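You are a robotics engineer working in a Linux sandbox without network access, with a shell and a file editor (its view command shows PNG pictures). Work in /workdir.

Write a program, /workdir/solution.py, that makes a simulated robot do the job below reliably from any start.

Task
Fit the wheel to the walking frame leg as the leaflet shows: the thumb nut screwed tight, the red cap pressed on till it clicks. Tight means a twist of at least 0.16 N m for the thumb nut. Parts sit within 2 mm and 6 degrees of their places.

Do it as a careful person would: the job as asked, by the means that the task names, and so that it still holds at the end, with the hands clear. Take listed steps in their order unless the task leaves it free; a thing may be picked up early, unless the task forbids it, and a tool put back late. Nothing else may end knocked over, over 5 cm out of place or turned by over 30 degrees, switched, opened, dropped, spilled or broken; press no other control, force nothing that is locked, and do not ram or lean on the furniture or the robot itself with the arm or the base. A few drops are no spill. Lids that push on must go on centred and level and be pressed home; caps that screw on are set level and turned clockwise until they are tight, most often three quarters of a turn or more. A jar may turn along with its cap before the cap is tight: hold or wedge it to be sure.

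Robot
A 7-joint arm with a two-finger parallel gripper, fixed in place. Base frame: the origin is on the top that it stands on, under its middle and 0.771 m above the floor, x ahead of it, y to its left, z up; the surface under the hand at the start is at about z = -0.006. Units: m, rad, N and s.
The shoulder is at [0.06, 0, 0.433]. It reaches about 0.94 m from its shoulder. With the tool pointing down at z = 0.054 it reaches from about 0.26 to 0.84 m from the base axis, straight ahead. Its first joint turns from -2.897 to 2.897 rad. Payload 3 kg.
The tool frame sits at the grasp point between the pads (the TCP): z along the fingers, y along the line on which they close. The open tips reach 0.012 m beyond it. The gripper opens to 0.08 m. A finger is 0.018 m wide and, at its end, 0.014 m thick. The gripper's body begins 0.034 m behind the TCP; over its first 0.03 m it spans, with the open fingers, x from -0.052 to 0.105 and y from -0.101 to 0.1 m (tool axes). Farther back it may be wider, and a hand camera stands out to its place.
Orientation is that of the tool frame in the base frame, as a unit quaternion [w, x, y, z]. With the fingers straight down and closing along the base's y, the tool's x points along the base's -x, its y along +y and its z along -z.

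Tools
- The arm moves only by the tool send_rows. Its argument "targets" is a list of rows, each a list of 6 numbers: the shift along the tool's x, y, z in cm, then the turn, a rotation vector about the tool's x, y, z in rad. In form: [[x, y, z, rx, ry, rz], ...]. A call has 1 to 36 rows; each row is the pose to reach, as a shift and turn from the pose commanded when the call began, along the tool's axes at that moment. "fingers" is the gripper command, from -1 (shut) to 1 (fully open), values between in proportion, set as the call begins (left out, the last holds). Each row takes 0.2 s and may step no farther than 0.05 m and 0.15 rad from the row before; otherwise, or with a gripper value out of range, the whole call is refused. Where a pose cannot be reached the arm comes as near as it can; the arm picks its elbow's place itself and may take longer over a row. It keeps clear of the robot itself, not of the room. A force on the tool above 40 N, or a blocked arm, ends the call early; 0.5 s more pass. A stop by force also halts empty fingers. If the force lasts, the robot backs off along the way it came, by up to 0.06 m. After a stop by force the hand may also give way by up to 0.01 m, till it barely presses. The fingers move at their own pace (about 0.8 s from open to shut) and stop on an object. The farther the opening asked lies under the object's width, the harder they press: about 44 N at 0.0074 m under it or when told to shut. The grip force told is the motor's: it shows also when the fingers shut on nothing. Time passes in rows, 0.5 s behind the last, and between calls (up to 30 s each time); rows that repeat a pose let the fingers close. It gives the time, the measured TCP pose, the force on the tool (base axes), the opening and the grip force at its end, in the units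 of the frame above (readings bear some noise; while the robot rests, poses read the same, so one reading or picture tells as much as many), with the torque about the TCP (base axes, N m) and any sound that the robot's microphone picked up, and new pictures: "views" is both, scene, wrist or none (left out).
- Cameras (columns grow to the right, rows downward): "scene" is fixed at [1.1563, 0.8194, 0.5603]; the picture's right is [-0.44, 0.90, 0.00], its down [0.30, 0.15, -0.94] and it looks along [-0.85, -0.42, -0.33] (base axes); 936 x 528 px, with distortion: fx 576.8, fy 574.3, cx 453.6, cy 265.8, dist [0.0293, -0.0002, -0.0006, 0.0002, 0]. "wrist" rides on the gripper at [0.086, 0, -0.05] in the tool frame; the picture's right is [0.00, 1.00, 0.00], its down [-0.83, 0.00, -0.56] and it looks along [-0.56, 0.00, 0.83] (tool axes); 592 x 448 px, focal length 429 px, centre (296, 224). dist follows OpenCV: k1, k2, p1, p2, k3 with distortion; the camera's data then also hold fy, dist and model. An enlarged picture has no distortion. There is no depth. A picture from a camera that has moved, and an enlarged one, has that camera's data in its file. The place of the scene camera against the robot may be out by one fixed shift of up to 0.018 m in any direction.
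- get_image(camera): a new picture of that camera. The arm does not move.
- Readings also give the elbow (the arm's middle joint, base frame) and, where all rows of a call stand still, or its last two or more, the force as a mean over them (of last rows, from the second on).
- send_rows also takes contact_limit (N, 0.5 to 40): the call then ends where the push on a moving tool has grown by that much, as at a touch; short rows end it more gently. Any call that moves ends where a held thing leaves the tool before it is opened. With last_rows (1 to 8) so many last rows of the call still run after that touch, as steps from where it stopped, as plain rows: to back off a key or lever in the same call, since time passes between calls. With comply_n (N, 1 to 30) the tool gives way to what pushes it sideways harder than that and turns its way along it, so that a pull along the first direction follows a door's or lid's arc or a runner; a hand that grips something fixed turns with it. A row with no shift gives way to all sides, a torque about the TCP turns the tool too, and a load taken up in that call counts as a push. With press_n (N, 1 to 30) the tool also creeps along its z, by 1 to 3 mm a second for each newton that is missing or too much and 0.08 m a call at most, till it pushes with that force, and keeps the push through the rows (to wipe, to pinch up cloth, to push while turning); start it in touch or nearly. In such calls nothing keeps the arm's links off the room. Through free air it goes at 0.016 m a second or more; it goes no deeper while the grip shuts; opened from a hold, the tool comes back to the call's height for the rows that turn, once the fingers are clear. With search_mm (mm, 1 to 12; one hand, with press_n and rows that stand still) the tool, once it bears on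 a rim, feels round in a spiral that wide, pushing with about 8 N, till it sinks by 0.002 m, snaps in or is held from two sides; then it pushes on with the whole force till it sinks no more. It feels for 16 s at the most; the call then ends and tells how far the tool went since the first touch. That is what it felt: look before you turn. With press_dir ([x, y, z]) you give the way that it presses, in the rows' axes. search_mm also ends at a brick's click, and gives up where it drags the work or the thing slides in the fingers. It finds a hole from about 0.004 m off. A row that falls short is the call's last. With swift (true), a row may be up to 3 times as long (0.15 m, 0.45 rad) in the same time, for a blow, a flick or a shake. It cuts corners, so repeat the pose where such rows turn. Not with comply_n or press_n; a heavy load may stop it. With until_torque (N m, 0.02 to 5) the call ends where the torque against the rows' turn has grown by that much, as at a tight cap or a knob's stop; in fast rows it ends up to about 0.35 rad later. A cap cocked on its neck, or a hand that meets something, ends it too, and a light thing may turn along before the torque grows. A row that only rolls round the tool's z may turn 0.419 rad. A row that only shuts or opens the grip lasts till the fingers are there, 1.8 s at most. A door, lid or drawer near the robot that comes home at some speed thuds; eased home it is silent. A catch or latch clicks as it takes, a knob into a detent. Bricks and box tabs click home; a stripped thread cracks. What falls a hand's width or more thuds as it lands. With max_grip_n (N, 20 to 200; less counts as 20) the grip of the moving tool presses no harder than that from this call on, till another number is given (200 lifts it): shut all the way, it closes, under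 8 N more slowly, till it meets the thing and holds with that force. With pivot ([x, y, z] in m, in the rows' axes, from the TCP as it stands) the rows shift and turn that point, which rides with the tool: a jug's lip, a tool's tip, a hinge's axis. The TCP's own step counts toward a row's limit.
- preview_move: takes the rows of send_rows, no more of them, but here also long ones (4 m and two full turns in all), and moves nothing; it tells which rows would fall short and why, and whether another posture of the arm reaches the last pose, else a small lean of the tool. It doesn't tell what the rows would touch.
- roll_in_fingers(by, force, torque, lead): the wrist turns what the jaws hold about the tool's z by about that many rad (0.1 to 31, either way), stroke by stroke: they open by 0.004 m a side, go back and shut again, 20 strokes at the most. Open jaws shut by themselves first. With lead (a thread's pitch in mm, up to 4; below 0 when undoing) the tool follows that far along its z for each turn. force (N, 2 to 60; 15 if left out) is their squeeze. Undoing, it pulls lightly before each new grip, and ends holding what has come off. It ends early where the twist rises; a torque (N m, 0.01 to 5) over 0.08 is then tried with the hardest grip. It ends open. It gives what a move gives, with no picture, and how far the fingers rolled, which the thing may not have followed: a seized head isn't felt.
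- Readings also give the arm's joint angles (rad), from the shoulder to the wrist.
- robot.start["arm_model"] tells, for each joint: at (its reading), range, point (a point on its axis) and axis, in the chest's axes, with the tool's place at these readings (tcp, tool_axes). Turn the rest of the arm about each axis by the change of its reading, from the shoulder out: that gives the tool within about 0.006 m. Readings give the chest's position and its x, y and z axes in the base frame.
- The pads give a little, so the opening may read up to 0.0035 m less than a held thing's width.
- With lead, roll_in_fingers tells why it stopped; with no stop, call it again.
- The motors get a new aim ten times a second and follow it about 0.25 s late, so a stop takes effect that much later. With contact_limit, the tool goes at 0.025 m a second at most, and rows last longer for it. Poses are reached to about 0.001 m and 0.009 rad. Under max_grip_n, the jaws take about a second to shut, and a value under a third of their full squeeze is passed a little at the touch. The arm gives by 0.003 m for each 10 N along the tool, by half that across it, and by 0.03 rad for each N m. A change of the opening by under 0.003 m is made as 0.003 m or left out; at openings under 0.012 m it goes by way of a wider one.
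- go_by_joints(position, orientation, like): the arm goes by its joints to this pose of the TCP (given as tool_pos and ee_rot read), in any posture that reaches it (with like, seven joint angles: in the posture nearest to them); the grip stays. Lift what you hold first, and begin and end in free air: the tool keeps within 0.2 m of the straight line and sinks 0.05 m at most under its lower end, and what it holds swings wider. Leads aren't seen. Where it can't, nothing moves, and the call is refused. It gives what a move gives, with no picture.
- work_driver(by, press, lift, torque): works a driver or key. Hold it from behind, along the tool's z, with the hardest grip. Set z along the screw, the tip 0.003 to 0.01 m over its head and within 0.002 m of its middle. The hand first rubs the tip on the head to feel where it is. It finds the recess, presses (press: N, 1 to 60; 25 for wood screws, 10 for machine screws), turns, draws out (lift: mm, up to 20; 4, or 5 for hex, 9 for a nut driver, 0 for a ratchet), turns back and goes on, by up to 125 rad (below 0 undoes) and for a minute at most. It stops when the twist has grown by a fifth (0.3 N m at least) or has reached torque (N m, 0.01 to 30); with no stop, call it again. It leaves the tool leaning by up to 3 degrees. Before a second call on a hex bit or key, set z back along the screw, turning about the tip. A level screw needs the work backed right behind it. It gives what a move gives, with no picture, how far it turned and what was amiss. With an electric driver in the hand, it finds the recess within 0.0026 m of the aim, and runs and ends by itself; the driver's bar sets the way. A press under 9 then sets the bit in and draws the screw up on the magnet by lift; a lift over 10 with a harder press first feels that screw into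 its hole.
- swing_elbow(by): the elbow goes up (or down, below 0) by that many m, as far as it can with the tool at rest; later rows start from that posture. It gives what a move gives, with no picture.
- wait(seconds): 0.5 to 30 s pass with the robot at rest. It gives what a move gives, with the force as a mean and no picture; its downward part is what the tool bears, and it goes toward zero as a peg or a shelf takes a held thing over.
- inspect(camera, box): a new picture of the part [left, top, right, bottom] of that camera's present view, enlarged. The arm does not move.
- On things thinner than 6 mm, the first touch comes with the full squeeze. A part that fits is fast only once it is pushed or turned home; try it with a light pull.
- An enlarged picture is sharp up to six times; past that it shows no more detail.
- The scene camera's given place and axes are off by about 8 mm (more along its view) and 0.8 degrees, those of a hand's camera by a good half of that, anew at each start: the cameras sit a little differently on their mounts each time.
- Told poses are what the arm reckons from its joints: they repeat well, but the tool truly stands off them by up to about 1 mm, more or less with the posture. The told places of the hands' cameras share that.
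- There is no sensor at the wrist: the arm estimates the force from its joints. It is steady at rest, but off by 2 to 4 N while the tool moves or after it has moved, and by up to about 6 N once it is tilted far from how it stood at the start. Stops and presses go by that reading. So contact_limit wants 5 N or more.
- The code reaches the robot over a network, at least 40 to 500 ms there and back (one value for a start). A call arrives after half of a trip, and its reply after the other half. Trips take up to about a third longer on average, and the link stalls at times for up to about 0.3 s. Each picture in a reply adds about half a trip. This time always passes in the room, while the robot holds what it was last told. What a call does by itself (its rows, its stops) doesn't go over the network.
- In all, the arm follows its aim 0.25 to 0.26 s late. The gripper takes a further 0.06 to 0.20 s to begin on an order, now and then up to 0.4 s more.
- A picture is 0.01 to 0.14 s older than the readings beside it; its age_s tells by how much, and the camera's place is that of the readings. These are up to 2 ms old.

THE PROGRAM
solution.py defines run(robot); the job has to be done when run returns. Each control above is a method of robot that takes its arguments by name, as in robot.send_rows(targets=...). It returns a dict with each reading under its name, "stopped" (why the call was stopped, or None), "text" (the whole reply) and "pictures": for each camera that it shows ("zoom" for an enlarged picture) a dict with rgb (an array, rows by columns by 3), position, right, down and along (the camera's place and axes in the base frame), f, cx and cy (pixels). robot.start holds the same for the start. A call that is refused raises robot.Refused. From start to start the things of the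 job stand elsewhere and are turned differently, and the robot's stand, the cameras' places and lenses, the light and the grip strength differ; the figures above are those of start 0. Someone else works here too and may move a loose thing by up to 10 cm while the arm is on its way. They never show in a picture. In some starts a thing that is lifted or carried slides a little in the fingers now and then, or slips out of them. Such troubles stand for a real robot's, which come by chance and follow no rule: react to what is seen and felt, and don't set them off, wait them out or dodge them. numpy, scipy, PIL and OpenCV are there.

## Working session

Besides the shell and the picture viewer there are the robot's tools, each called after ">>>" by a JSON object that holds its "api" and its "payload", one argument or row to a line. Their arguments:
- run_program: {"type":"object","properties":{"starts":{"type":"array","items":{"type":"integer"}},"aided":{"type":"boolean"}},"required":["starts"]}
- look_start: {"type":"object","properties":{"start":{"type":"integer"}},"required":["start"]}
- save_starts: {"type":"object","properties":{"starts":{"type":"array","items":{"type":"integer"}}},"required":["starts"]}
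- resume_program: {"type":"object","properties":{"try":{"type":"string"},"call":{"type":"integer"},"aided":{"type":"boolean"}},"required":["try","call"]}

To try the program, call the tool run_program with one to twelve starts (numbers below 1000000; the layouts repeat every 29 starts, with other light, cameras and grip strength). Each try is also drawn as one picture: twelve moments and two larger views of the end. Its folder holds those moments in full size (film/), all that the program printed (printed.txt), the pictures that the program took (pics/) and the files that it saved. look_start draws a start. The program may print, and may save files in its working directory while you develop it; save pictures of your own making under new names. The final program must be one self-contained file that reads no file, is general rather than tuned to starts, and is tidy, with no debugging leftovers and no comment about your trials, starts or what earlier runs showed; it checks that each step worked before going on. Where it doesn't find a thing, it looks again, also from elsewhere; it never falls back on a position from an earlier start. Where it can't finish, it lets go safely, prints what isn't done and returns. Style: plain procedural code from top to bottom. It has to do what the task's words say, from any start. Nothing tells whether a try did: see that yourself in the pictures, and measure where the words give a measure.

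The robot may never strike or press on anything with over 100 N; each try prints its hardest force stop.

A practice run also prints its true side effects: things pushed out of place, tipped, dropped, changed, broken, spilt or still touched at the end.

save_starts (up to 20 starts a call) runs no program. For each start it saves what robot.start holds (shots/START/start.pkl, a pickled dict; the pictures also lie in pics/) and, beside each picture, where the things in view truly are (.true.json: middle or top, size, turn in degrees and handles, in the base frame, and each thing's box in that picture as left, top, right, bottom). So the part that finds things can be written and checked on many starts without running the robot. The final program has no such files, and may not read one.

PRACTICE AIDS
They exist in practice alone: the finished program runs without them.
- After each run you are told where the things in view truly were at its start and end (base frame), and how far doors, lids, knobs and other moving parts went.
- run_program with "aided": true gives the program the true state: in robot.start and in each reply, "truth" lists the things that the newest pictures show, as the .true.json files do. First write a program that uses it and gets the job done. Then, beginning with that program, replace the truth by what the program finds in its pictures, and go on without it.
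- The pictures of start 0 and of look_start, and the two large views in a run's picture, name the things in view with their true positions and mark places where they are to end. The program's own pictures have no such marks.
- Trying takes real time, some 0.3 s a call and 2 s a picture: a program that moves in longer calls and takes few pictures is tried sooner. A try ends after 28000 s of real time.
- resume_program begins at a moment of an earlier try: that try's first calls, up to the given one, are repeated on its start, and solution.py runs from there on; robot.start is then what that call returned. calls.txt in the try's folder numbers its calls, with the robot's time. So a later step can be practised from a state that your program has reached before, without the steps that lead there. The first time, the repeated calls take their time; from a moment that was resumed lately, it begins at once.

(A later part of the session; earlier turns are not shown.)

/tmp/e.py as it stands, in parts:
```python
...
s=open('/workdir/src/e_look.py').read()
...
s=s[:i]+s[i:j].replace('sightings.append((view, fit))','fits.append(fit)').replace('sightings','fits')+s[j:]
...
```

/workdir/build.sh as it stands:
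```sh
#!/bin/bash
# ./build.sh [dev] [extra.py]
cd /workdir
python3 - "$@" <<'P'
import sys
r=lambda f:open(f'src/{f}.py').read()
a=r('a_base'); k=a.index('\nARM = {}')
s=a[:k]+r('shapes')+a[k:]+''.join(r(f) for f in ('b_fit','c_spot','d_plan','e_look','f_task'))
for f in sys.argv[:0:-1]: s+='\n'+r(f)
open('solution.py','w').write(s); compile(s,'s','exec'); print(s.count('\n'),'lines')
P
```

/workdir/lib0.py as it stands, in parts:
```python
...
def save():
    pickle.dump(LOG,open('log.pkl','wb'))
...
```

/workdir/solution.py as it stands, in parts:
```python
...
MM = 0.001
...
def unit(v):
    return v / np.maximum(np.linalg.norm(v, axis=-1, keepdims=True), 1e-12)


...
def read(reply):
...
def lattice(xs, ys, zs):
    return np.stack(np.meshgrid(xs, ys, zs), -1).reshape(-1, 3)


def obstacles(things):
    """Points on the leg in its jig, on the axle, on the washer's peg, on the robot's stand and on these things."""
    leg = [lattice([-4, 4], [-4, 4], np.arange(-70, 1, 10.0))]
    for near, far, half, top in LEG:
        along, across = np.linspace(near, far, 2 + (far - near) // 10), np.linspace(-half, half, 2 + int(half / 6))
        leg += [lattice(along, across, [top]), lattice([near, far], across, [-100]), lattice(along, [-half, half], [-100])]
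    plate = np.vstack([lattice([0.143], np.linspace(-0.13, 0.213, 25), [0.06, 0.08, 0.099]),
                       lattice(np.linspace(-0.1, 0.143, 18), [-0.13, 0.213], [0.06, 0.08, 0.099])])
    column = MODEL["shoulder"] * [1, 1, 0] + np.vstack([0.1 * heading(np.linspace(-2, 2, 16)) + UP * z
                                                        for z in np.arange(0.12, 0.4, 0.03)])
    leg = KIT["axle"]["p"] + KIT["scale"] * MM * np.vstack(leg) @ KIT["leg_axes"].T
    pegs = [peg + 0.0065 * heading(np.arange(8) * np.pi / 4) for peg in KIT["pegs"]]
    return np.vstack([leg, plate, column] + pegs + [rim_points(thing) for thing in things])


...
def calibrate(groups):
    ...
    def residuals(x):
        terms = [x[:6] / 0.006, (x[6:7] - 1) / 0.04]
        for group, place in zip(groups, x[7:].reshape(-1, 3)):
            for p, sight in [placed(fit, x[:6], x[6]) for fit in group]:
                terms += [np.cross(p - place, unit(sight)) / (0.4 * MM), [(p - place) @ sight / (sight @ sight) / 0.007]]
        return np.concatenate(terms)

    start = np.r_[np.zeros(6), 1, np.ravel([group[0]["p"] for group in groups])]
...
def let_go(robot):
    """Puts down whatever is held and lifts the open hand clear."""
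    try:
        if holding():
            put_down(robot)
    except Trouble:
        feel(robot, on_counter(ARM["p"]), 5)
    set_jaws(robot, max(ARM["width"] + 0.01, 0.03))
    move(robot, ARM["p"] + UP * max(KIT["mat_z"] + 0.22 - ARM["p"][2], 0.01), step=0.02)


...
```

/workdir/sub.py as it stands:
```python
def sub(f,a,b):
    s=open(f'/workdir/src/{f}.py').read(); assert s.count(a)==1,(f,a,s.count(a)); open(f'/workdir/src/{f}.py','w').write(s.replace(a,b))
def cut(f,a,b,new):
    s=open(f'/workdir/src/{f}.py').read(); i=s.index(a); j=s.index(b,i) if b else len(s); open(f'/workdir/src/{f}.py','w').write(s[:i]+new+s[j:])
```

```bash
cd /workdir && python3 - <<'P'
exec(open('/workdir/sub.py').read())
sub('d_plan','''        leg += [lattice(along, across, [top]), lattice([near, far], across, [-100]), lattice(along, [-half, half], [-100])]
''','''        leg += [lattice(along, across, [top]), lattice([near, far], across, [-100]),
                lattice(along, [-half, half], [-100])]
''')
sub('e_look','''                terms += [np.cross(p - place, unit(sight)) / (0.4 * MM), [(p - place) @ sight / (sight @ sight) / 0.007]]
''','''                terms += [np.cross(p - place, unit(sight)) / (0.4 * MM),
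                          [(p - place) @ sight / (sight @ sight) / 0.007]]
''')
sub('f_task','''    except Trouble:
        feel''','''    except (Trouble, robot.Refused):
        feel''')
P
./build.sh; awk 'length>120{print FILENAME": "FNR": "length}' solution.py; tail -32 solution.py; md5sum solution.py
```

```text
1464 lines
        elif put_on_axle(robot, kind, seat, early):
            if drive_home(robot, kind, seat):
                return
            lost(robot, kind, KIT["axle"]["p"])
    raise Trouble(f"the {kind} did not get onto the axle")


def let_go(robot):
    """Puts down whatever is held and lifts the open hand clear."""
    try:
        if holding():
            put_down(robot)
    except (Trouble, robot.Refused):
        feel(robot, on_counter(ARM["p"]), 5)
    set_jaws(robot, max(ARM["width"] + 0.01, 0.03))
    move(robot, ARM["p"] + UP * max(KIT["mat_z"] + 0.22 - ARM["p"][2], 0.01), step=0.02)


def run(robot):
    wake(robot)
    KIT.clear()
    KIT.update(scale=1.0, mat_z=0.0, calibrated=False, capped=False, held=None, loose=[], fitted=[], pegs=[],
               to_fit=[kind for kind, _, _ in STEPS])
    try:
        measure_kit(robot)
        for kind, seat, early in STEPS:
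            fit_part(robot, kind, seat, early)
            KIT["to_fit"].remove(kind)
        print("Done: the wheel is fitted, the nut is tight and the cap has clicked on.")
    except (Trouble, robot.Refused) as trouble:
        print(f"Not done: {trouble}. Still to fit: {', '.join(KIT['to_fit'])}.")
    let_go(robot)
c6b62216f1390d2731f44515d9401f4d  solution.py
```

>>> {"api": "run_program", "payload": {
  "starts": [20,21,22,23,24,25,26,27,28]
}}

```text
start 20: the program ran to its end; ended at 556 s after 341 calls; force stops 0; side effects: none; picture: runs/030_start20/film.png
truly, at the start (base frame, m): walking frame leg middle [0.365, 0.053, 0.047], turned -3.0 degrees; axle spacer middle [0.478, 0.132, -0.004], turned -158.0 degrees; ball bearing middle [0.347, -0.09, -0.004], turned 154.0 degrees; frame wheel middle [0.808, 0.007, 0.01], turned -175.0 degrees; ball bearing middle [0.292, -0.094, -0.006], turned 101.0 degrees; thick washer middle [0.58, -0.057, 0.004], turned -3.0 degrees; thumb nut middle [0.531, -0.095, 0.001], turned -98.0 degrees; axle cap middle [0.569, 0.084, 0.001], turned -103.0 degrees; crusher lever middle [0.529, 0.233, 0.135], turned to 80.0 degrees (shut 0.0, open 80.0); wheel jig middle [0.49, 0.013, 0.004], turned -3.0 degrees; tablet crusher middle [0.603, 0.229, 0.024], turned 87.0 degrees
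truly, at the end (base frame, m): walking frame leg middle [0.364, 0.053, 0.047], turned -3.0 degrees; frame wheel middle [0.491, 0.045, 0.052], turned -174.0 degrees; thumb nut middle [0.491, 0.046, 0.082], turned -64.0 degrees; axle cap middle [0.491, 0.046, 0.098], turned -106.0 degrees; crusher lever middle [0.529, 0.233, 0.135], turned to 80.0 degrees (shut 0.0, open 80.0); wheel jig middle [0.491, 0.013, 0.004], turned -3.0 degrees; tablet crusher middle [0.603, 0.229, 0.024], turned 87.0 degrees; right hearing aid middle [0.44, 0.309, 0.0], turned -3.0 degrees; hearing aid dish middle [0.417, 0.31, -0.002], turned -3.0 degrees; left hearing aid middle [0.394, 0.311, 0.0], turned -3.0 degrees; tablet middle [0.773, 0.14, -0.003], turned 87.0 degrees; tablet middle [0.775, 0.18, -0.003], turned 87.0 degrees; comb middle [0.253, 0.249, -0.007], turned -5.0 degrees; sunday lid middle [0.742, 0.28, 0.014], turned to -0.0 degrees (shut 0.0, open 115.0); tablet middle [0.818, 0.137, -0.003], turned 87.0 degrees; rechargeable battery middle [0.532, 0.394, 0.016], turned 87.0 degrees
truly, parts that move: crusher lever turns from 0 (shut) to 80 (open) degrees: 80 at the start, 80 to 80 on the way, 80 at the end; sunday lid turns from 0 (shut) to 115 (open) degrees: -0 at the start, -0 to -0 on the way, -0 at the end
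The cap is not where it was; looking for it.
Done: the wheel is fitted, the nut is tight and the cap has clicked on.

start 21: the program ran to its end; ended at 577 s after 349 calls; force stops 0; side effects: none; picture: runs/030_start21/film.png
truly, at the start (base frame, m): walking frame leg middle [0.087, -0.382, 0.057], turned -87.0 degrees; axle spacer middle [-0.005, -0.499, 0.008], turned -123.0 degrees; ball bearing middle [-0.066, -0.357, 0.003], turned -7.0 degrees; frame wheel middle [0.0, -0.767, 0.02], turned -77.0 degrees; ball bearing middle [-0.048, -0.41, 0.006], turned -64.0 degrees; thick washer middle [-0.003, -0.612, 0.012], turned -87.0 degrees; thumb nut middle [0.071, -0.57, 0.01], turned 13.0 degrees; axle cap middle [0.157, -0.709, 0.01], turned 3.0 degrees; crusher lever middle [0.282, -0.53, 0.143], turned to 80.0 degrees (shut 0.0, open 80.0); wheel jig middle [0.059, -0.514, 0.012], turned -87.0 degrees; left hearing aid middle [0.346, -0.388, 0.008], turned -87.0 degrees; right hearing aid middle [0.348, -0.434, 0.008], turned -87.0 degrees; hearing aid dish middle [0.347, -0.41, 0.006], turned -87.0 degrees; comb middle [0.27, -0.254, 0.001], turned 91.0 degrees; tablet crusher middle [0.286, -0.603, 0.032], turned 3.0 degrees; toothbrush middle [0.349, -0.239, 0.007], turned -83.0 degrees
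truly, at the end (base frame, m): walking frame leg middle [0.087, -0.382, 0.057], turned -88.0 degrees; ball bearing middle [0.092, -0.512, 0.077], turned -14.0 degrees; frame wheel middle [0.092, -0.512, 0.062], turned -77.0 degrees; thumb nut middle [0.092, -0.512, 0.093], turned 143.0 degrees; axle cap middle [0.092, -0.512, 0.109], turned 2.0 degrees; crusher lever middle [0.282, -0.53, 0.143], turned to 80.0 degrees (shut 0.0, open 80.0); wheel jig middle [0.059, -0.514, 0.012], turned -87.0 degrees; tablet crusher middle [0.286, -0.603, 0.032], turned 3.0 degrees; right hearing aid middle [0.348, -0.434, 0.008], turned -87.0 degrees; hearing aid dish middle [0.347, -0.41, 0.006], turned -87.0 degrees; left hearing aid middle [0.346, -0.388, 0.008], turned -87.0 degrees; tablet middle [0.214, -0.782, 0.005], turned 3.0 degrees; tablet middle [0.254, -0.78, 0.005], turned 3.0 degrees; comb middle [0.27, -0.254, 0.001], turned 91.0 degrees; sunday lid middle [0.35, -0.737, 0.022], turned to -0.0 degrees (shut 0.0, open 115.0); tablet middle [0.216, -0.827, 0.005], turned 3.0 degrees
truly, parts that move: crusher lever turns from 0 (shut) to 80 (open) degrees: 80 at the start, 80 to 80 on the way, 80 at the end; top hearing drawer slides from 0 (shut) to 380 (open) mm: 0 at the start, 0 to 0 on the way, 0 at the end; top tablet drawer slides from 0 (shut) to 380 (open) mm: 0 at the start, 0 to 0 on the way, 0 at the end; sunday lid turns from 0 (shut) to 115 (open) degrees: -0 at the start, -0 to -0 on the way, -0 at the end
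Done: the wheel is fitted, the nut is tight and the cap has clicked on.

start 22: the program ran to its end; ended at 323 s after 248 calls; force stops 0; side effects: none; picture: runs/030_start22/film.png
truly, at the start (base frame, m): walking frame leg middle [0.022, 0.394, 0.056], turned 77.0 degrees; axle spacer middle [0.179, 0.489, 0.006], turned -90.0 degrees; ball bearing middle [0.156, 0.33, 0.003], turned -11.0 degrees; frame wheel middle [0.138, 0.797, 0.018], turned -52.0 degrees; ball bearing middle [0.116, 0.367, 0.004], turned 153.0 degrees; thick washer middle [0.174, 0.599, 0.01], turned 77.0 degrees; thumb nut middle [0.139, 0.561, 0.008], turned -12.0 degrees; axle cap middle [0.237, 0.683, 0.006], turned 123.0 degrees; wheel jig middle [0.085, 0.518, 0.01], turned 77.0 degrees
truly, at the end (base frame, m): walking frame leg middle [0.021, 0.392, 0.056], turned 77.0 degrees; ball bearing middle [0.156, 0.33, 0.003], turned -11.0 degrees; frame wheel middle [0.051, 0.524, 0.061], turned -49.0 degrees; ball bearing middle [0.051, 0.524, 0.045], turned 149.0 degrees; thick washer middle [0.174, 0.599, 0.01], turned 77.0 degrees; thumb nut middle [0.128, 0.668, 0.008], turned -11.0 degrees; axle cap middle [0.237, 0.683, 0.006], turned 123.0 degrees; crusher lever middle [-0.126, 0.593, 0.14], turned to 80.0 degrees (shut 0.0, open 80.0); wheel jig middle [0.085, 0.518, 0.01], turned 77.0 degrees; tablet crusher middle [-0.109, 0.664, 0.029], turned 167.0 degrees; tablet middle [0.007, 0.817, 0.003], turned 167.0 degrees; tablet middle [-0.032, 0.826, 0.003], turned 167.0 degrees; right hearing aid middle [-0.214, 0.517, 0.005], turned 77.0 degrees; sunday lid middle [-0.137, 0.81, 0.019], turned to -0.0 degrees (shut 0.0, open 115.0); tablet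 middle [0.017, 0.861, 0.003], turned 167.0 degrees; tablet counting tray middle [-0.002, 0.866, 0.001], turned 77.0 degrees
truly, parts that move: crusher lever turns from 0 (shut) to 80 (open) degrees: 80 at the start, 80 to 80 on the way, 80 at the end; sunday lid turns from 0 (shut) to 115 (open) degrees: -0 at the start, -0 to -0 on the way, -0 at the end; top hearing drawer slides from 0 (shut) to 380 (open) mm: 52.2 at the start, 52.2 to 52.2 on the way, 52.2 at the end; top tablet drawer slides from 0 (shut) to 380 (open) mm: 0 at the start, 0 to 0 on the way, 0 at the end
Not done: the hand finds no room to take the bearing. Still to fit: bearing, washer, nut, cap.

start 23: the program ran to its end; ended at 619 s after 367 calls; force stops 0; side effects: none; picture: runs/030_start23/film.png
truly, at the start (base frame, m): walking frame leg middle [0.208, 0.248, 0.051], turned 42.0 degrees; axle spacer middle [0.361, 0.266, 0.003], turned -100.0 degrees; ball bearing middle [0.248, 0.157, 0.001], turned 42.0 degrees; frame wheel middle [0.512, 0.46, 0.014], turned -124.0 degrees; ball bearing middle [0.285, 0.119, -0.001], turned 106.0 degrees; thick washer middle [0.441, 0.325, 0.007], turned 42.0 degrees; thumb nut middle [0.35, 0.43, 0.005], turned -49.0 degrees; axle cap middle [0.432, 0.282, 0.004], turned -65.0 degrees
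truly, at the end (base frame, m): walking frame leg middle [0.205, 0.246, 0.051], turned 42.0 degrees; frame wheel middle [0.302, 0.332, 0.056], turned -123.0 degrees; ball bearing middle [0.302, 0.332, 0.071], turned 105.0 degrees; thumb nut middle [0.302, 0.332, 0.087], turned 20.0 degrees; axle cap middle [0.302, 0.332, 0.103], turned -68.0 degrees; crusher lever middle [0.197, 0.493, 0.137], turned to 80.0 degrees (shut 0.0, open 80.0); wheel jig middle [0.326, 0.311, 0.007], turned 42.0 degrees; tablet crusher middle [0.252, 0.542, 0.026], turned 132.0 degrees; right hearing aid middle [0.081, 0.483, 0.002], turned 42.0 degrees; hearing aid dish middle [0.064, 0.467, 0.0], turned 42.0 degrees; left hearing aid middle [0.047, 0.452, 0.002], turned 42.0 degrees; tablet middle [0.435, 0.6, 0.0], turned 132.0 degrees; comb middle [-0.008, 0.308, -0.004], turned 40.0 degrees; tablet middle [0.409, 0.63, 0.0], turned 132.0 degrees; sunday lid middle [0.314, 0.677, 0.017], turned to -0.0 degrees (shut 0.0, open 115.0); rechargeable battery middle [0.085, 0.608, 0.018], turned 132.0 degrees
truly, parts that move: crusher lever turns from 0 (shut) to 80 (open) degrees: 80 at the start, 80 to 80 on the way, 80 at the end; sunday lid turns from 0 (shut) to 115 (open) degrees: -0 at the start, -0 to -0 on the way, -0 at the end; top hearing drawer slides from 0 (shut) to 380 (open) mm: 0 at the start, 0 to 0 on the way, 0 at the end; top tablet drawer slides from 0 (shut) to 380 (open) mm: 0 at the start, 0 to 0 on the way, 0 at the end
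The wheel is not where it was; looking for it.
Done: the wheel is fitted, the nut is tight and the cap has clicked on.

start 24: the program ran to its end; ended at 497 s after 315 calls; force stops 0; side effects: none; picture: runs/030_start24/film.png
truly, at the start (base frame, m): walking frame leg middle [0.181, 0.341, 0.051], turned 51.0 degrees; axle spacer middle [0.368, 0.336, 0.0], turned 127.0 degrees; ball bearing middle [0.265, 0.229, -0.001], turned -66.0 degrees; frame wheel middle [0.422, 0.617, 0.013], turned 51.0 degrees; ball bearing middle [0.291, 0.277, -0.001], turned 177.0 degrees; thick washer middle [0.408, 0.458, 0.005], turned 51.0 degrees; thumb nut middle [0.456, 0.51, 0.003], turned -64.0 degrees; axle cap middle [0.377, 0.535, 0.003], turned -143.0 degrees
truly, at the end (base frame, m): walking frame leg middle [0.18, 0.339, 0.051], turned 51.0 degrees; ball bearing middle [0.265, 0.444, 0.072], turned -64.0 degrees; frame wheel middle [0.264, 0.444, 0.056], turned 51.0 degrees; thumb nut middle [0.264, 0.444, 0.089], turned 131.0 degrees; axle cap middle [0.264, 0.444, 0.105], turned -143.0 degrees; crusher lever middle [0.136, 0.585, 0.136], turned to 80.0 degrees (shut 0.0, open 80.0); wheel jig middle [0.292, 0.425, 0.005], turned 51.0 degrees; tablet crusher middle [0.182, 0.642, 0.025], turned 141.0 degrees; right hearing aid middle [0.023, 0.556, 0.001], turned 51.0 degrees; hearing aid dish middle [0.008, 0.538, -0.001], turned 51.0 degrees; left hearing aid middle [-0.006, 0.52, 0.001], turned 51.0 degrees; tablet middle [0.354, 0.728, -0.002], turned 141.0 degrees; comb middle [-0.037, 0.369, -0.006], turned 49.0 degrees; tablet middle [0.323, 0.753, -0.002], turned 141.0 degrees; sunday lid middle [0.222, 0.784, 0.015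], turned to -0.0 degrees (shut 0.0, open 115.0); rechargeable battery middle [0.007, 0.68, 0.017], turned 141.0 degrees
truly, parts that move: crusher lever turns from 0 (shut) to 80 (open) degrees: 80 at the start, 80 to 80 on the way, 80 at the end; top hearing drawer slides from 0 (shut) to 380 (open) mm: 0 at the start, 0 to 0 on the way, 0 at the end; top tablet drawer slides from 0 (shut) to 380 (open) mm: 0 at the start, 0 to 0 on the way, 0 at the end; sunday lid turns from 0 (shut) to 115 (open) degrees: -0 at the start, -0 to -0 on the way, -0 at the end
Done: the wheel is fitted, the nut is tight and the cap has clicked on.

start 25: the program ran to its end; ended at 659 s after 349 calls; force stops 0; side effects: none; picture: runs/030_start25/film.png
truly, at the start (base frame, m): walking frame leg middle [0.287, 0.245, 0.049], turned 34.0 degrees; axle spacer middle [0.364, 0.224, 0.002], turned 57.0 degrees; ball bearing middle [0.382, 0.137, -0.001], turned -60.0 degrees; frame wheel middle [0.646, 0.358, 0.013], turned -126.0 degrees; ball bearing middle [0.259, 0.113, 0.0], turned 34.0 degrees; thick washer middle [0.527, 0.287, 0.005], turned 34.0 degrees; thumb nut middle [0.528, 0.418, 0.004], turned -84.0 degrees; axle cap middle [0.459, 0.297, 0.003], turned 153.0 degrees; wheel jig middle [0.413, 0.289, 0.005], turned 34.0 degrees; crusher lever middle [0.311, 0.488, 0.136], turned to 80.0 degrees (shut 0.0, open 80.0); tablet crusher middle [0.373, 0.529, 0.025], turned 124.0 degrees
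truly, at the end (base frame, m): walking frame leg middle [0.285, 0.243, 0.049], turned 34.0 degrees; frame wheel middle [0.392, 0.314, 0.054], turned -125.0 degrees; thumb nut middle [0.392, 0.314, 0.085], turned 3.0 degrees; axle cap middle [0.392, 0.314, 0.101], turned 152.0 degrees; crusher lever middle [0.311, 0.488, 0.136], turned to 80.0 degrees (shut 0.0, open 80.0); wheel jig middle [0.413, 0.289, 0.005], turned 34.0 degrees; tablet crusher middle [0.373, 0.529, 0.025], turned 124.0 degrees; hearing aid dish middle [0.176, 0.482, -0.001], turned 34.0 degrees; tablet middle [0.563, 0.56, -0.001], turned 124.0 degrees; tablet middle [0.54, 0.593, -0.001], turned 124.0 degrees; sunday lid middle [0.453, 0.653, 0.016], turned to -0.0 degrees (shut 0.0, open 115.0); rechargeable battery middle [0.242, 0.635, 0.017], turned 124.0 degrees; tablet counting tray middle [0.589, 0.601, -0.003], turned 34.0 degrees; monday lid middle [0.476, 0.669, 0.016], turned to -0.0 degrees (shut 0.0, open 115.0); tablet middle [0.578, 0.618, -0.001], turned 124.0 degrees; tuesday lid middle [0.5, 0.684, 0.016], turned to -0.0 degrees (shut 0.0, open 115.0)
truly, parts that move: crusher lever turns from 0 (shut) to 80 (open) degrees: 80 at the start, 80 to 80 on the way, 80 at the end; sunday lid turns from 0 (shut) to 115 (open) degrees: -0 at the start, -0 to -0 on the way, -0 at the end; monday lid turns from 0 (shut) to 115 (open) degrees: -0 at the start, -0 to -0 on the way, -0 at the end; tuesday lid turns from 0 (shut) to 115 (open) degrees: -0 at the start, -0 to -0 on the way, -0 at the end; wednesday lid turns from 0 (shut) to 115 (open) degrees: -0 at the start, -0 to -0 on the way, -0 at the end; top hearing drawer slides from 0 (shut) to 380 (open) mm: 0 at the start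, 0 to 0 on the way, 0 at the end; top tablet drawer slides from 0 (shut) to 380 (open) mm: 0 at the start, 0 to 0 on the way, 0 at the end; electric toothbrush power button slides from 0 (shut) to 3 (open) mm: -0 at the start, -0 to -0 on the way, -0 at the end
Done: the wheel is fitted, the nut is tight and the cap has clicked on.

start 26: the program ran to its end; ended at 625 s after 373 calls; force stops 0; side effects: none; picture: runs/030_start26/film.png
truly, at the start (base frame, m): walking frame leg middle [0.161, 0.379, 0.051], turned 58.0 degrees; axle spacer middle [0.339, 0.402, 0.003], turned -131.0 degrees; ball bearing middle [0.242, 0.228, -0.001], turned -5.0 degrees; frame wheel middle [0.369, 0.687, 0.014], turned -47.0 degrees; ball bearing middle [0.288, 0.28, -0.003], turned -36.0 degrees; thick washer middle [0.367, 0.519, 0.007], turned 58.0 degrees; thumb nut middle [0.308, 0.478, 0.005], turned -142.0 degrees; axle cap middle [0.305, 0.557, 0.004], turned -98.0 degrees; crusher lever middle [0.084, 0.612, 0.137], turned to 80.0 degrees (shut 0.0, open 80.0); wheel jig middle [0.259, 0.473, 0.007], turned 58.0 degrees; tablet crusher middle [0.123, 0.675, 0.026], turned 148.0 degrees; right hearing aid middle [-0.024, 0.57, 0.002], turned 58.0 degrees; hearing aid dish middle [-0.037, 0.55, 0.0], turned 58.0 degrees; comb middle [-0.061, 0.377, -0.004], turned 56.0 degrees; rechargeable battery middle [-0.055, 0.691, 0.018], turned 148.0 degrees; toothbrush middle [-0.135, 0.41, 0.002], turned 62.0 degrees
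truly, at the end (base frame, m): walking frame leg middle [0.159, 0.375, 0.051], turned 58.0 degrees; ball bearing middle [0.229, 0.487, 0.072], turned -6.0 degrees; frame wheel middle [0.229, 0.487, 0.056], turned -46.0 degrees; thumb nut middle [0.228, 0.487, 0.088], turned 78.0 degrees; axle cap middle [0.228, 0.487, 0.104], turned -92.0 degrees; crusher lever middle [0.084, 0.612, 0.137], turned to 80.0 degrees (shut 0.0, open 80.0); wheel jig middle [0.259, 0.473, 0.007], turned 58.0 degrees; tablet crusher middle [0.123, 0.675, 0.026], turned 148.0 degrees; right hearing aid middle [-0.024, 0.57, 0.002], turned 58.0 degrees; hearing aid dish middle [-0.037, 0.55, 0.0], turned 58.0 degrees; tablet middle [0.283, 0.781, 0.0], turned 148.0 degrees; tablet middle [0.249, 0.802, 0.0], turned 148.0 degrees; comb middle [-0.061, 0.377, -0.004], turned 56.0 degrees; sunday lid middle [0.145, 0.821, 0.017], turned to -0.0 degrees (shut 0.0, open 115.0); tablet middle [0.307, 0.819, 0.0], turned 148.0 degrees; rechargeable battery middle [-0.055, 0.691, 0.018], turned 148.0 degrees
truly, parts that move: crusher lever turns from 0 (shut) to 80 (open) degrees: 80 at the start, 80 to 80 on the way, 80 at the end; top hearing drawer slides from 0 (shut) to 380 (open) mm: 0 at the start, 0 to 0 on the way, 0 at the end; top tablet drawer slides from 0 (shut) to 380 (open) mm: 0 at the start, 0 to 0 on the way, 0 at the end; sunday lid turns from 0 (shut) to 115 (open) degrees: -0 at the start, -0 to -0 on the way, -0 at the end
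The cap is not where it was; looking for it.
Done: the wheel is fitted, the nut is tight and the cap has clicked on.

start 27: the program ran to its end; ended at 570 s after 321 calls; force stops 0; side effects: none; picture: runs/030_start27/film.png
truly, at the start (base frame, m): walking frame leg middle [0.208, 0.245, 0.047], turned 42.0 degrees; axle spacer middle [0.348, 0.195, 0.0], turned 56.0 degrees; ball bearing middle [0.248, 0.154, -0.002], turned 42.0 degrees; frame wheel middle [0.517, 0.477, 0.011], turned 73.0 degrees; ball bearing middle [0.244, 0.078, -0.004], turned 44.0 degrees; thick washer middle [0.441, 0.322, 0.003], turned 42.0 degrees; thumb nut middle [0.41, 0.285, 0.002], turned -159.0 degrees; axle cap middle [0.389, 0.427, 0.001], turned 170.0 degrees; crusher lever middle [0.197, 0.49, 0.134], turned to 80.0 degrees (shut 0.0, open 80.0); left hearing aid middle [0.047, 0.448, -0.001], turned 42.0 degrees; right hearing aid middle [0.081, 0.479, -0.001], turned 42.0 degrees; hearing aid dish middle [0.063, 0.463, -0.003], turned 42.0 degrees; comb middle [-0.008, 0.304, -0.007], turned 40.0 degrees; toothbrush middle [-0.07, 0.356, -0.001], turned 46.0 degrees; hearing aid dryer start button middle [0.012, 0.629, 0.048], slid to -0.0 (shut 0.0, open 0.003); rechargeable battery middle [0.084, 0.604, 0.015], turned 132.0 degrees
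truly, at the end (base frame, m): walking frame leg middle [0.207, 0.244, 0.047], turned 42.0 degrees; frame wheel middle [0.303, 0.331, 0.052], turned 76.0 degrees; ball bearing middle [0.303, 0.331, 0.068], turned 44.0 degrees; thumb nut middle [0.303, 0.331, 0.084], turned -163.0 degrees; axle cap middle [0.303, 0.331, 0.1], turned 170.0 degrees; crusher lever middle [0.197, 0.49, 0.134], turned to 80.0 degrees (shut 0.0, open 80.0); wheel jig middle [0.326, 0.308, 0.003], turned 42.0 degrees; tablet crusher middle [0.251, 0.539, 0.023], turned 132.0 degrees; right hearing aid middle [0.081, 0.479, -0.001], turned 42.0 degrees; hearing aid dish middle [0.063, 0.463, -0.003], turned 42.0 degrees; left hearing aid middle [0.047, 0.448, -0.001], turned 42.0 degrees; tablet middle [0.435, 0.597, -0.003], turned 132.0 degrees; comb middle [-0.008, 0.304, -0.007], turned 40.0 degrees; tablet middle [0.408, 0.627, -0.003], turned 132.0 degrees; sunday lid middle [0.313, 0.674, 0.014], turned to -0.0 degrees (shut 0.0, open 115.0); rechargeable battery middle [0.084, 0.604, 0.015], turned 132.0 degrees
truly, parts that move: crusher lever turns from 0 (shut) to 80 (open) degrees: 80 at the start, 80 to 80 on the way, 80 at the end; hearing aid dryer start button slides from 0 (shut) to 3 (open) mm: -0 at the start, -0 to -0 on the way, -0 at the end; top hearing drawer slides from 0 (shut) to 380 (open) mm: 0 at the start, 0 to 0 on the way, 0 at the end; top tablet drawer slides from 0 (shut) to 380 (open) mm: 0 at the start, 0 to 0 on the way, 0 at the end; sunday lid turns from 0 (shut) to 115 (open) degrees: -0 at the start, -0 to -0 on the way, -0 at the end
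Done: the wheel is fitted, the nut is tight and the cap has clicked on.

start 28: the program ran to its end; ended at 638 s after 346 calls; force stops 0; side effects: none; picture: runs/030_start28/film.png
truly, at the start (base frame, m): walking frame leg middle [0.226, 0.241, 0.048], turned 34.0 degrees; axle spacer middle [0.337, 0.262, 0.001], turned 94.0 degrees; ball bearing middle [0.264, 0.1, -0.001], turned -52.0 degrees; frame wheel middle [0.605, 0.435, 0.012], turned -113.0 degrees; ball bearing middle [0.199, 0.11, -0.001], turned 34.0 degrees; thick washer middle [0.464, 0.285, 0.005], turned 34.0 degrees; thumb nut middle [0.435, 0.239, 0.003], turned -88.0 degrees; axle cap middle [0.37, 0.353, 0.003], turned -143.0 degrees; crusher lever middle [0.247, 0.485, 0.136], turned to 80.0 degrees (shut 0.0, open 80.0); tablet crusher middle [0.307, 0.526, 0.025], turned 124.0 degrees; rechargeable battery middle [0.176, 0.63, 0.017], turned 124.0 degrees; sunday lid middle [0.387, 0.651, 0.015], turned to -0.0 degrees (shut 0.0, open 115.0); hearing aid dryer lid middle [0.022, 0.678, 0.054], turned to -0.0 degrees (shut 0.0, open 105.0); hearing aid dryer middle [0.031, 0.665, 0.019], turned 34.0 degrees; monday lid middle [0.41, 0.667, 0.015], turned to -0.0 degrees (shut 0.0, open 115.0); ultraviolet sanitiser start button middle [-0.075, 0.518, 0.05], slid to -0.0 (shut 0.0, open 0.003)
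truly, at the end (base frame, m): walking frame leg middle [0.225, 0.24, 0.048], turned 34.0 degrees; frame wheel middle [0.331, 0.313, 0.053], turned -113.0 degrees; ball bearing middle [0.33, 0.313, 0.068], turned -26.0 degrees; thumb nut middle [0.331, 0.312, 0.084], turned -144.0 degrees; axle cap middle [0.331, 0.312, 0.1], turned -117.0 degrees; crusher lever middle [0.247, 0.485, 0.136], turned to 80.0 degrees (shut 0.0, open 80.0); wheel jig middle [0.35, 0.286, 0.005], turned 34.0 degrees; tablet crusher middle [0.307, 0.526, 0.025], turned 124.0 degrees; right hearing aid middle [0.13, 0.49, 0.001], turned 34.0 degrees; hearing aid dish middle [0.111, 0.477, -0.001], turned 34.0 degrees; tablet middle [0.474, 0.592, -0.001], turned 124.0 degrees; sunday lid middle [0.387, 0.651, 0.015], turned to -0.0 degrees (shut 0.0, open 115.0); rechargeable battery middle [0.151, 0.613, 0.017], turned 124.0 degrees; rechargeable battery middle [0.176, 0.63, 0.017], turned 124.0 degrees; tablet counting tray middle [0.523, 0.601, -0.003], turned 34.0 degrees; monday lid middle [0.41, 0.667, 0.015], turned to -0.0 degrees (shut 0.0, open 115.0)
truly, parts that move: crusher lever turns from 0 (shut) to 80 (open) degrees: 80 at the start, 80 to 80 on the way, 80 at the end; sunday lid turns from 0 (shut) to 115 (open) degrees: -0 at the start, -0 to -0 on the way, -0 at the end; hearing aid dryer lid turns from 0 (shut) to 105 (open) degrees: -0 at the start, -0 to -0 on the way, -0 at the end; monday lid turns from 0 (shut) to 115 (open) degrees: -0 at the start, -0 to -0 on the way, -0 at the end; ultraviolet sanitiser start button slides from 0 (shut) to 3 (open) mm: -0 at the start, -0 to -0 on the way, -0 at the end; top hearing drawer slides from 0 (shut) to 380 (open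) mm: 0 at the start, 0 to 0 on the way, 0 at the end; top tablet drawer slides from 0 (shut) to 380 (open) mm: 0 at the start, 0 to 0 on the way, 0 at the end; tuesday lid turns from 0 (shut) to 115 (open) degrees: -0 at the start, -0 to -0 on the way, -0 at the end
Done: the wheel is fitted, the nut is tight and the cap has clicked on.
```

View /workdir/runs/030_start22/film.png

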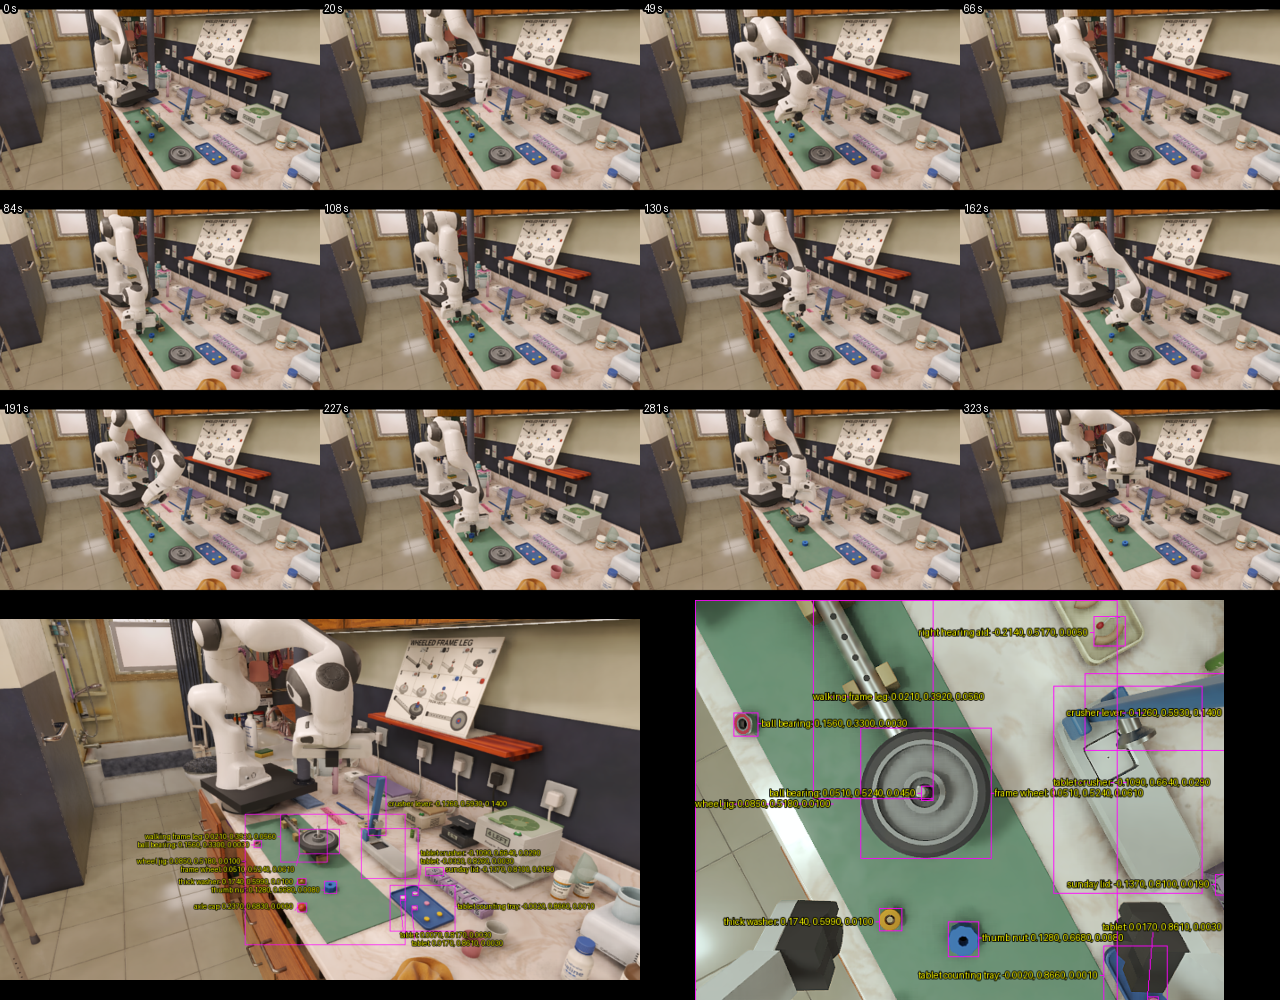

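```bash
cd /workdir && cp solution.py /tmp/solution_030.py && cp -r src /tmp/src_030 && ./build.sh dev && tail -25 runs/030_start22/calls.txt && ls runs/030_start22/pics | tail -30
```

```text
1557 lines
224 290.6 s get_image
225 291.0 s inspect
226 293.2 s send_rows
227 293.4 s get_image
228 293.8 s inspect
229 297.5 s go_by_joints
230 297.6 s get_image
231 298.0 s inspect
232 301.7 s send_rows
233 301.8 s get_image
234 302.2 s inspect
235 303.8 s inspect
236 307.2 s send_rows
237 307.3 s get_image
238 307.7 s inspect
239 310.0 s send_rows
240 313.1 s go_by_joints
241 313.2 s get_image
242 313.6 s inspect
243 317.2 s send_rows
244 317.3 s get_image
245 317.7 s inspect
246 319.2 s inspect
247 322.5 s send_rows
248 323.4 s send_rows
259_zoom.json
259_zoom.png
261_wrist.json
261_wrist.png
262_zoom.json
262_zoom.png
265_wrist.json
265_wrist.png
266_zoom.json
266_zoom.png
268_wrist.json
268_wrist.png
269_zoom.json
269_zoom.png
270_zoom.json
270_zoom.png
272_wrist.json
272_wrist.png
273_zoom.json
273_zoom.png
276_wrist.json
276_wrist.png
278_zoom.json
278_zoom.png
280_wrist.json
280_wrist.png
281_zoom.json
281_zoom.png
282_zoom.json
282_zoom.png
```

```bash
cd /workdir && python3 - <<'P'
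from PIL import Image, ImageDraw
import glob
fs=sorted(glob.glob('runs/030_start22/pics/*_zoom.png'))
print(len(fs))
W,H=160,120; cols=9
im=Image.new('RGB',(W*cols,H*((len(fs)+cols-1)//cols)))
for k,f in enumerate(fs):
    t=Image.open(f).convert('RGB').resize((W,H)); ImageDraw.Draw(t).text((2,2),f.split('/')[-1][:3],fill='yellow'); im.paste(t,(W*(k%cols),H*(k//cols)))
im.save('/tmp/s.png')
P
```

```text
68
```

View /tmp/s.png

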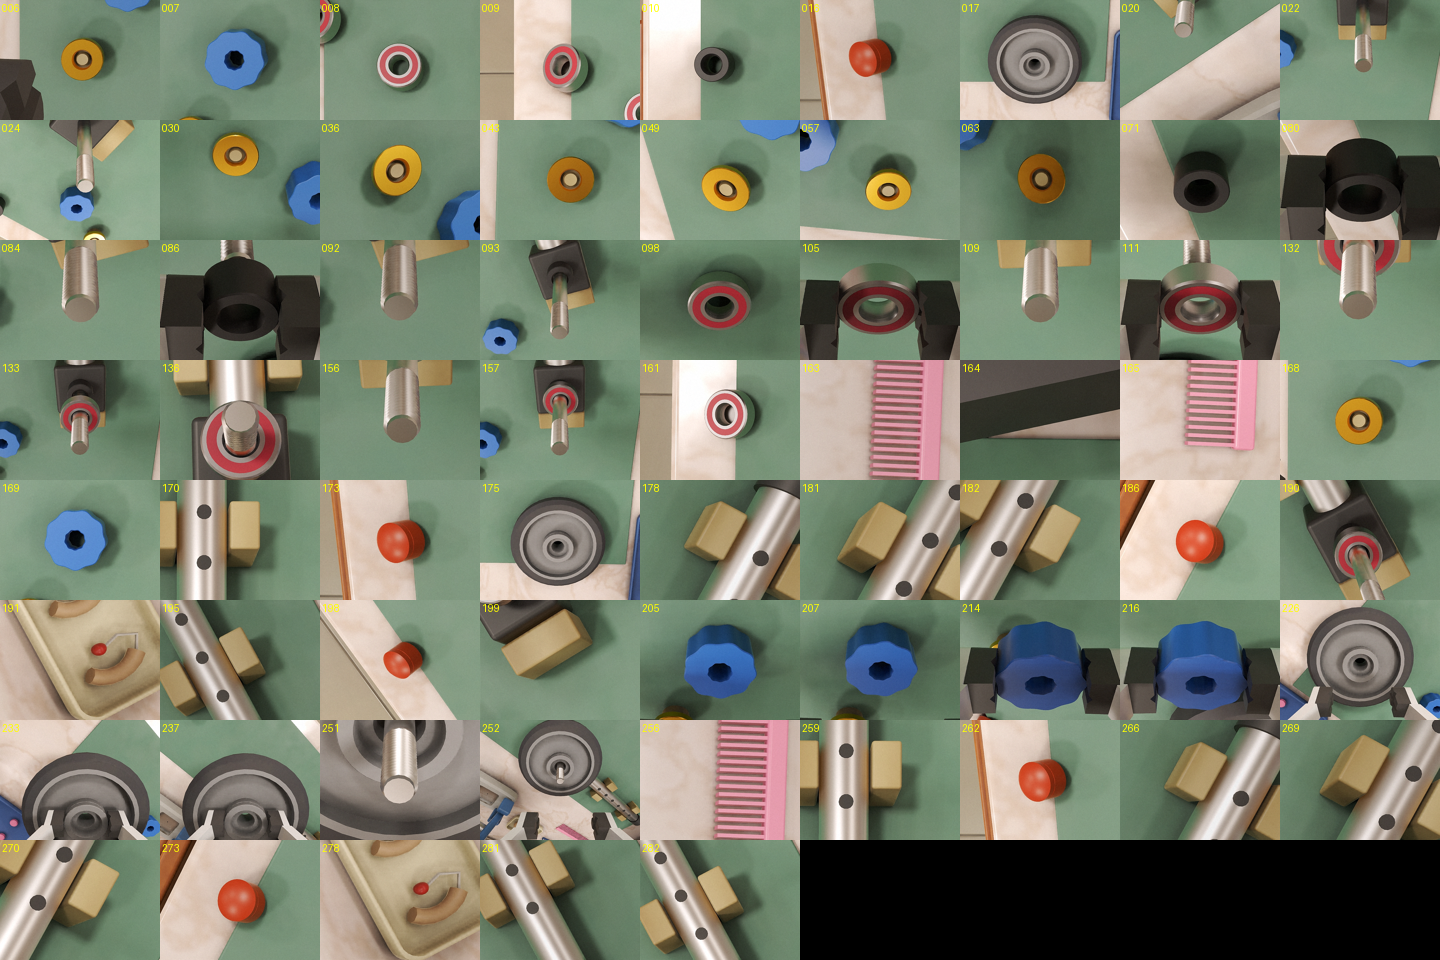

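>>> {"api": "run_program", "payload": {
  "starts": [22]
}}

```text
start 22: the program ran to its end; ended at 571 s after 337 calls; force stops 1, the hardest at 40 N; side effects: none; picture: runs/031_start22/film.png
truly, at the start (base frame, m): walking frame leg middle [0.022, 0.394, 0.056], turned 77.0 degrees; axle spacer middle [0.179, 0.489, 0.006], turned -90.0 degrees; ball bearing middle [0.156, 0.33, 0.003], turned -11.0 degrees; frame wheel middle [0.138, 0.797, 0.018], turned -52.0 degrees; ball bearing middle [0.116, 0.367, 0.004], turned 153.0 degrees; thick washer middle [0.174, 0.599, 0.01], turned 77.0 degrees; thumb nut middle [0.139, 0.561, 0.008], turned -12.0 degrees; axle cap middle [0.237, 0.683, 0.006], turned 123.0 degrees; wheel jig middle [0.085, 0.518, 0.01], turned 77.0 degrees
truly, at the end (base frame, m): walking frame leg middle [0.021, 0.391, 0.056], turned 77.0 degrees; ball bearing middle [0.051, 0.523, 0.077], turned -11.0 degrees; frame wheel middle [0.051, 0.524, 0.061], turned -52.0 degrees; thumb nut middle [0.051, 0.523, 0.093], turned -143.0 degrees; axle cap middle [0.051, 0.523, 0.11], turned 139.0 degrees; crusher lever middle [-0.126, 0.593, 0.14], turned to 80.0 degrees (shut 0.0, open 80.0); wheel jig middle [0.085, 0.518, 0.01], turned 77.0 degrees; tablet crusher middle [-0.109, 0.664, 0.029], turned 167.0 degrees; hearing aid dish middle [-0.22, 0.494, 0.003], turned 77.0 degrees; left hearing aid middle [-0.225, 0.473, 0.005], turned 77.0 degrees; tablet middle [0.007, 0.817, 0.003], turned 167.0 degrees; tablet middle [-0.032, 0.826, 0.003], turned 167.0 degrees; comb middle [-0.187, 0.323, -0.002], turned 75.0 degrees; sunday lid middle [-0.137, 0.81, 0.019], turned to -0.0 degrees (shut 0.0,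 open 115.0); tablet middle [0.017, 0.861, 0.003], turned 167.0 degrees; tablet counting tray middle [-0.002, 0.866, 0.001], turned 77.0 degrees
truly, parts that move: crusher lever turns from 0 (shut) to 80 (open) degrees: 80 at the start, 80 to 80 on the way, 80 at the end; sunday lid turns from 0 (shut) to 115 (open) degrees: -0 at the start, -0 to -0 on the way, -0 at the end; top hearing drawer slides from 0 (shut) to 380 (open) mm: 52.2 at the start, 52.2 to 52.2 on the way, 52.2 at the end; top tablet drawer slides from 0 (shut) to 380 (open) mm: 0 at the start, 0 to 0 on the way, 0 at the end
Done: the wheel is fitted, the nut is tight and the cap has clicked on.
```

```bash
cd /workdir && cat runs/030_start22/pics/161_zoom.json; echo; cat mkres.py; sed -n 1,40p src/dev.py; cat ov.py | head -40
```

```text
{"position": [0.0398, 0.3407, 0.3511], "right": [-0.9769, 0.2136, 0.0033], "down": [0.2135, 0.9769, -0.0054], "along": [-0.0044, -0.0046, -1.0], "f": 2564.0, "cx": 1126.3, "cy": 119.5, "age_s": 0.026}
# python3 mkres.py RUN : src/x_resume.py that carries on with the KIT of that run's end
import sys,pickle,base64
D=pickle.load(open(f'/workdir/runs/{sys.argv[1]}/log.pkl','rb'))
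blob=base64.b64encode(pickle.dumps((D['model'],D['kit']))).decode()
extra=open(f'/workdir/src/{sys.argv[2]}.py').read() if len(sys.argv)>2 else 'def _practice(robot): pass\n'
open('/workdir/src/x_resume.py','w').write(f'''
import pickle as _p, base64 as _b
{extra}
def run(robot):
    m, k = _p.loads(_b.b64decode("{blob}")); MODEL.update(m); KIT.update(k); KIT['loose'] = []
    read(robot.wait(seconds=0.5))
    try:
        if not _practice(robot):
            for kind, seat, early in STEPS[len(STEPS) - len(KIT['to_fit']):]:
                fit_part(robot, kind, seat, early)
                KIT["to_fit"].remove(kind)
        print("Done")
    except Trouble as t: print('Not done', t)
    let_go(robot)
''')


# ---- development logger
import pickle as _pk, time as _tm, os as _os, traceback as _tb, sys as _sys
np.set_printoptions(precision=4, suppress=True, linewidth=200)
_OUT = open('out.txt', 'w'); _LOG = []; _TAG = ['']; _TRUTH = {}
_NAMES = {'axle spacer':'spacer','ball bearing':'bearing','frame wheel':'wheel','thick washer':'washer','thumb nut':'nut','axle cap':'cap'}
def say(*a): print(*a, file=_OUT, flush=True)
def _who(k=2, n=4):
    fr = _sys._getframe(k); st = []
    while fr and fr.f_code.co_name != 'run' and len(st) < 12:
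        if fr.f_code.co_name not in ('g', '<genexpr>', '<listcomp>'): st.append(fr.f_code.co_name)
        fr = fr.f_back
    return '<'.join(st[:n])
def _true(kind, p):
    T = _TRUTH.get('now') or []
    if kind == 'axle':
        c = []
        for t in T:
            if t['name'] == 'walking frame leg':
                u = heading(np.radians(t['yaw'])); a = np.array(t['centre']) + u * (t['size'][0] / 2 - t['size'][1] / 2); a[2] = t['foot_top_z'][1]; c.append((a, t))
    else:
        c = [(np.array(t['centre']), t) for t in T if _NAMES.get(t['name']) == kind]
    if not c: return ''
    a, t = min(c, key=lambda e: np.linalg.norm(e[0] - p))
    return f"err {np.round((p - a) * 1000, 1).tolist()} truetilt {t['tilt']}"
class Spy:
    def __init__(s, r): s.r = r; s.start = r.start; s.Refused = r.Refused; s.n = 0; s.t0 = _tm.time()
    def __getattr__(s, name):
        def f(**kw):
            s.n += 1
            r = getattr(s.r, name)(**kw)
            who = _who()
            if 'truth' in r and r.get('pictures'): _TRUTH['now'] = r['truth']
            if 'tool_pos' in r:
                skip = ('clock','tool_pos','ee_rot','contact_force','moment','grip_width','gripper_force','joint angles','elbow','chest','joints allow','mean force')
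                extra = [l[:110] for l in r['text'].split('\n') if not l.startswith(skip)]
                o = {k: (round(v, 3) if isinstance(v, float) else v) for k, v in kw.items() if k not in ('targets', 'position', 'orientation', 'like')}
                say(f"  #{s.n} {name[:6]} {who} t={r['clock']} real={_tm.time()-s.t0:.0f}", r['tool_pos'], 'F', r['contact_force'], 'Mz', r['moment'][2], 'q', np.round(r['joint angles'], 2).tolist(), 'w', r['grip_width'], o, ' / '.join(extra))
            for cam, pic in r.get('pictures', {}).items():
# python3 ov.py RUN "idx" cols w : pictures with fitted outlines -> /tmp/s.png
EXTRA=('c_spot','d_plan','e_look')
exec(open('/workdir/off.py').read())
D=load(sys.argv[1]); L=D['log']; MODEL.update(D['model']); KIT.update(D['kit']); KIT['calibrated']=False
idx=[i for i in eval(sys.argv[2]) if i<len(L)]; ims=[]
for i in idx:
    e=L[i]; MODEL['fix']=e['fix']; v=V(e)
    if e['fits']: KIT['scale']=e['fits'][-1]['scale']
    if len(sys.argv)>5: v['rgb']=(255*(v['rgb']/255.)**0.55).astype(np.uint8)
    ims.append(draw(v,*[f['fit'] for f in e['fits'][-1:]]))
sheet(ims,'/tmp/s.png',int(sys.argv[3]),int(sys.argv[4]),[f"{i} {L[i]['tag'][:22]} "+(f"{L[i]['fits'][-1]['fit']['support']:.2f}" if L[i]['fits'] else '') for i in idx])
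```

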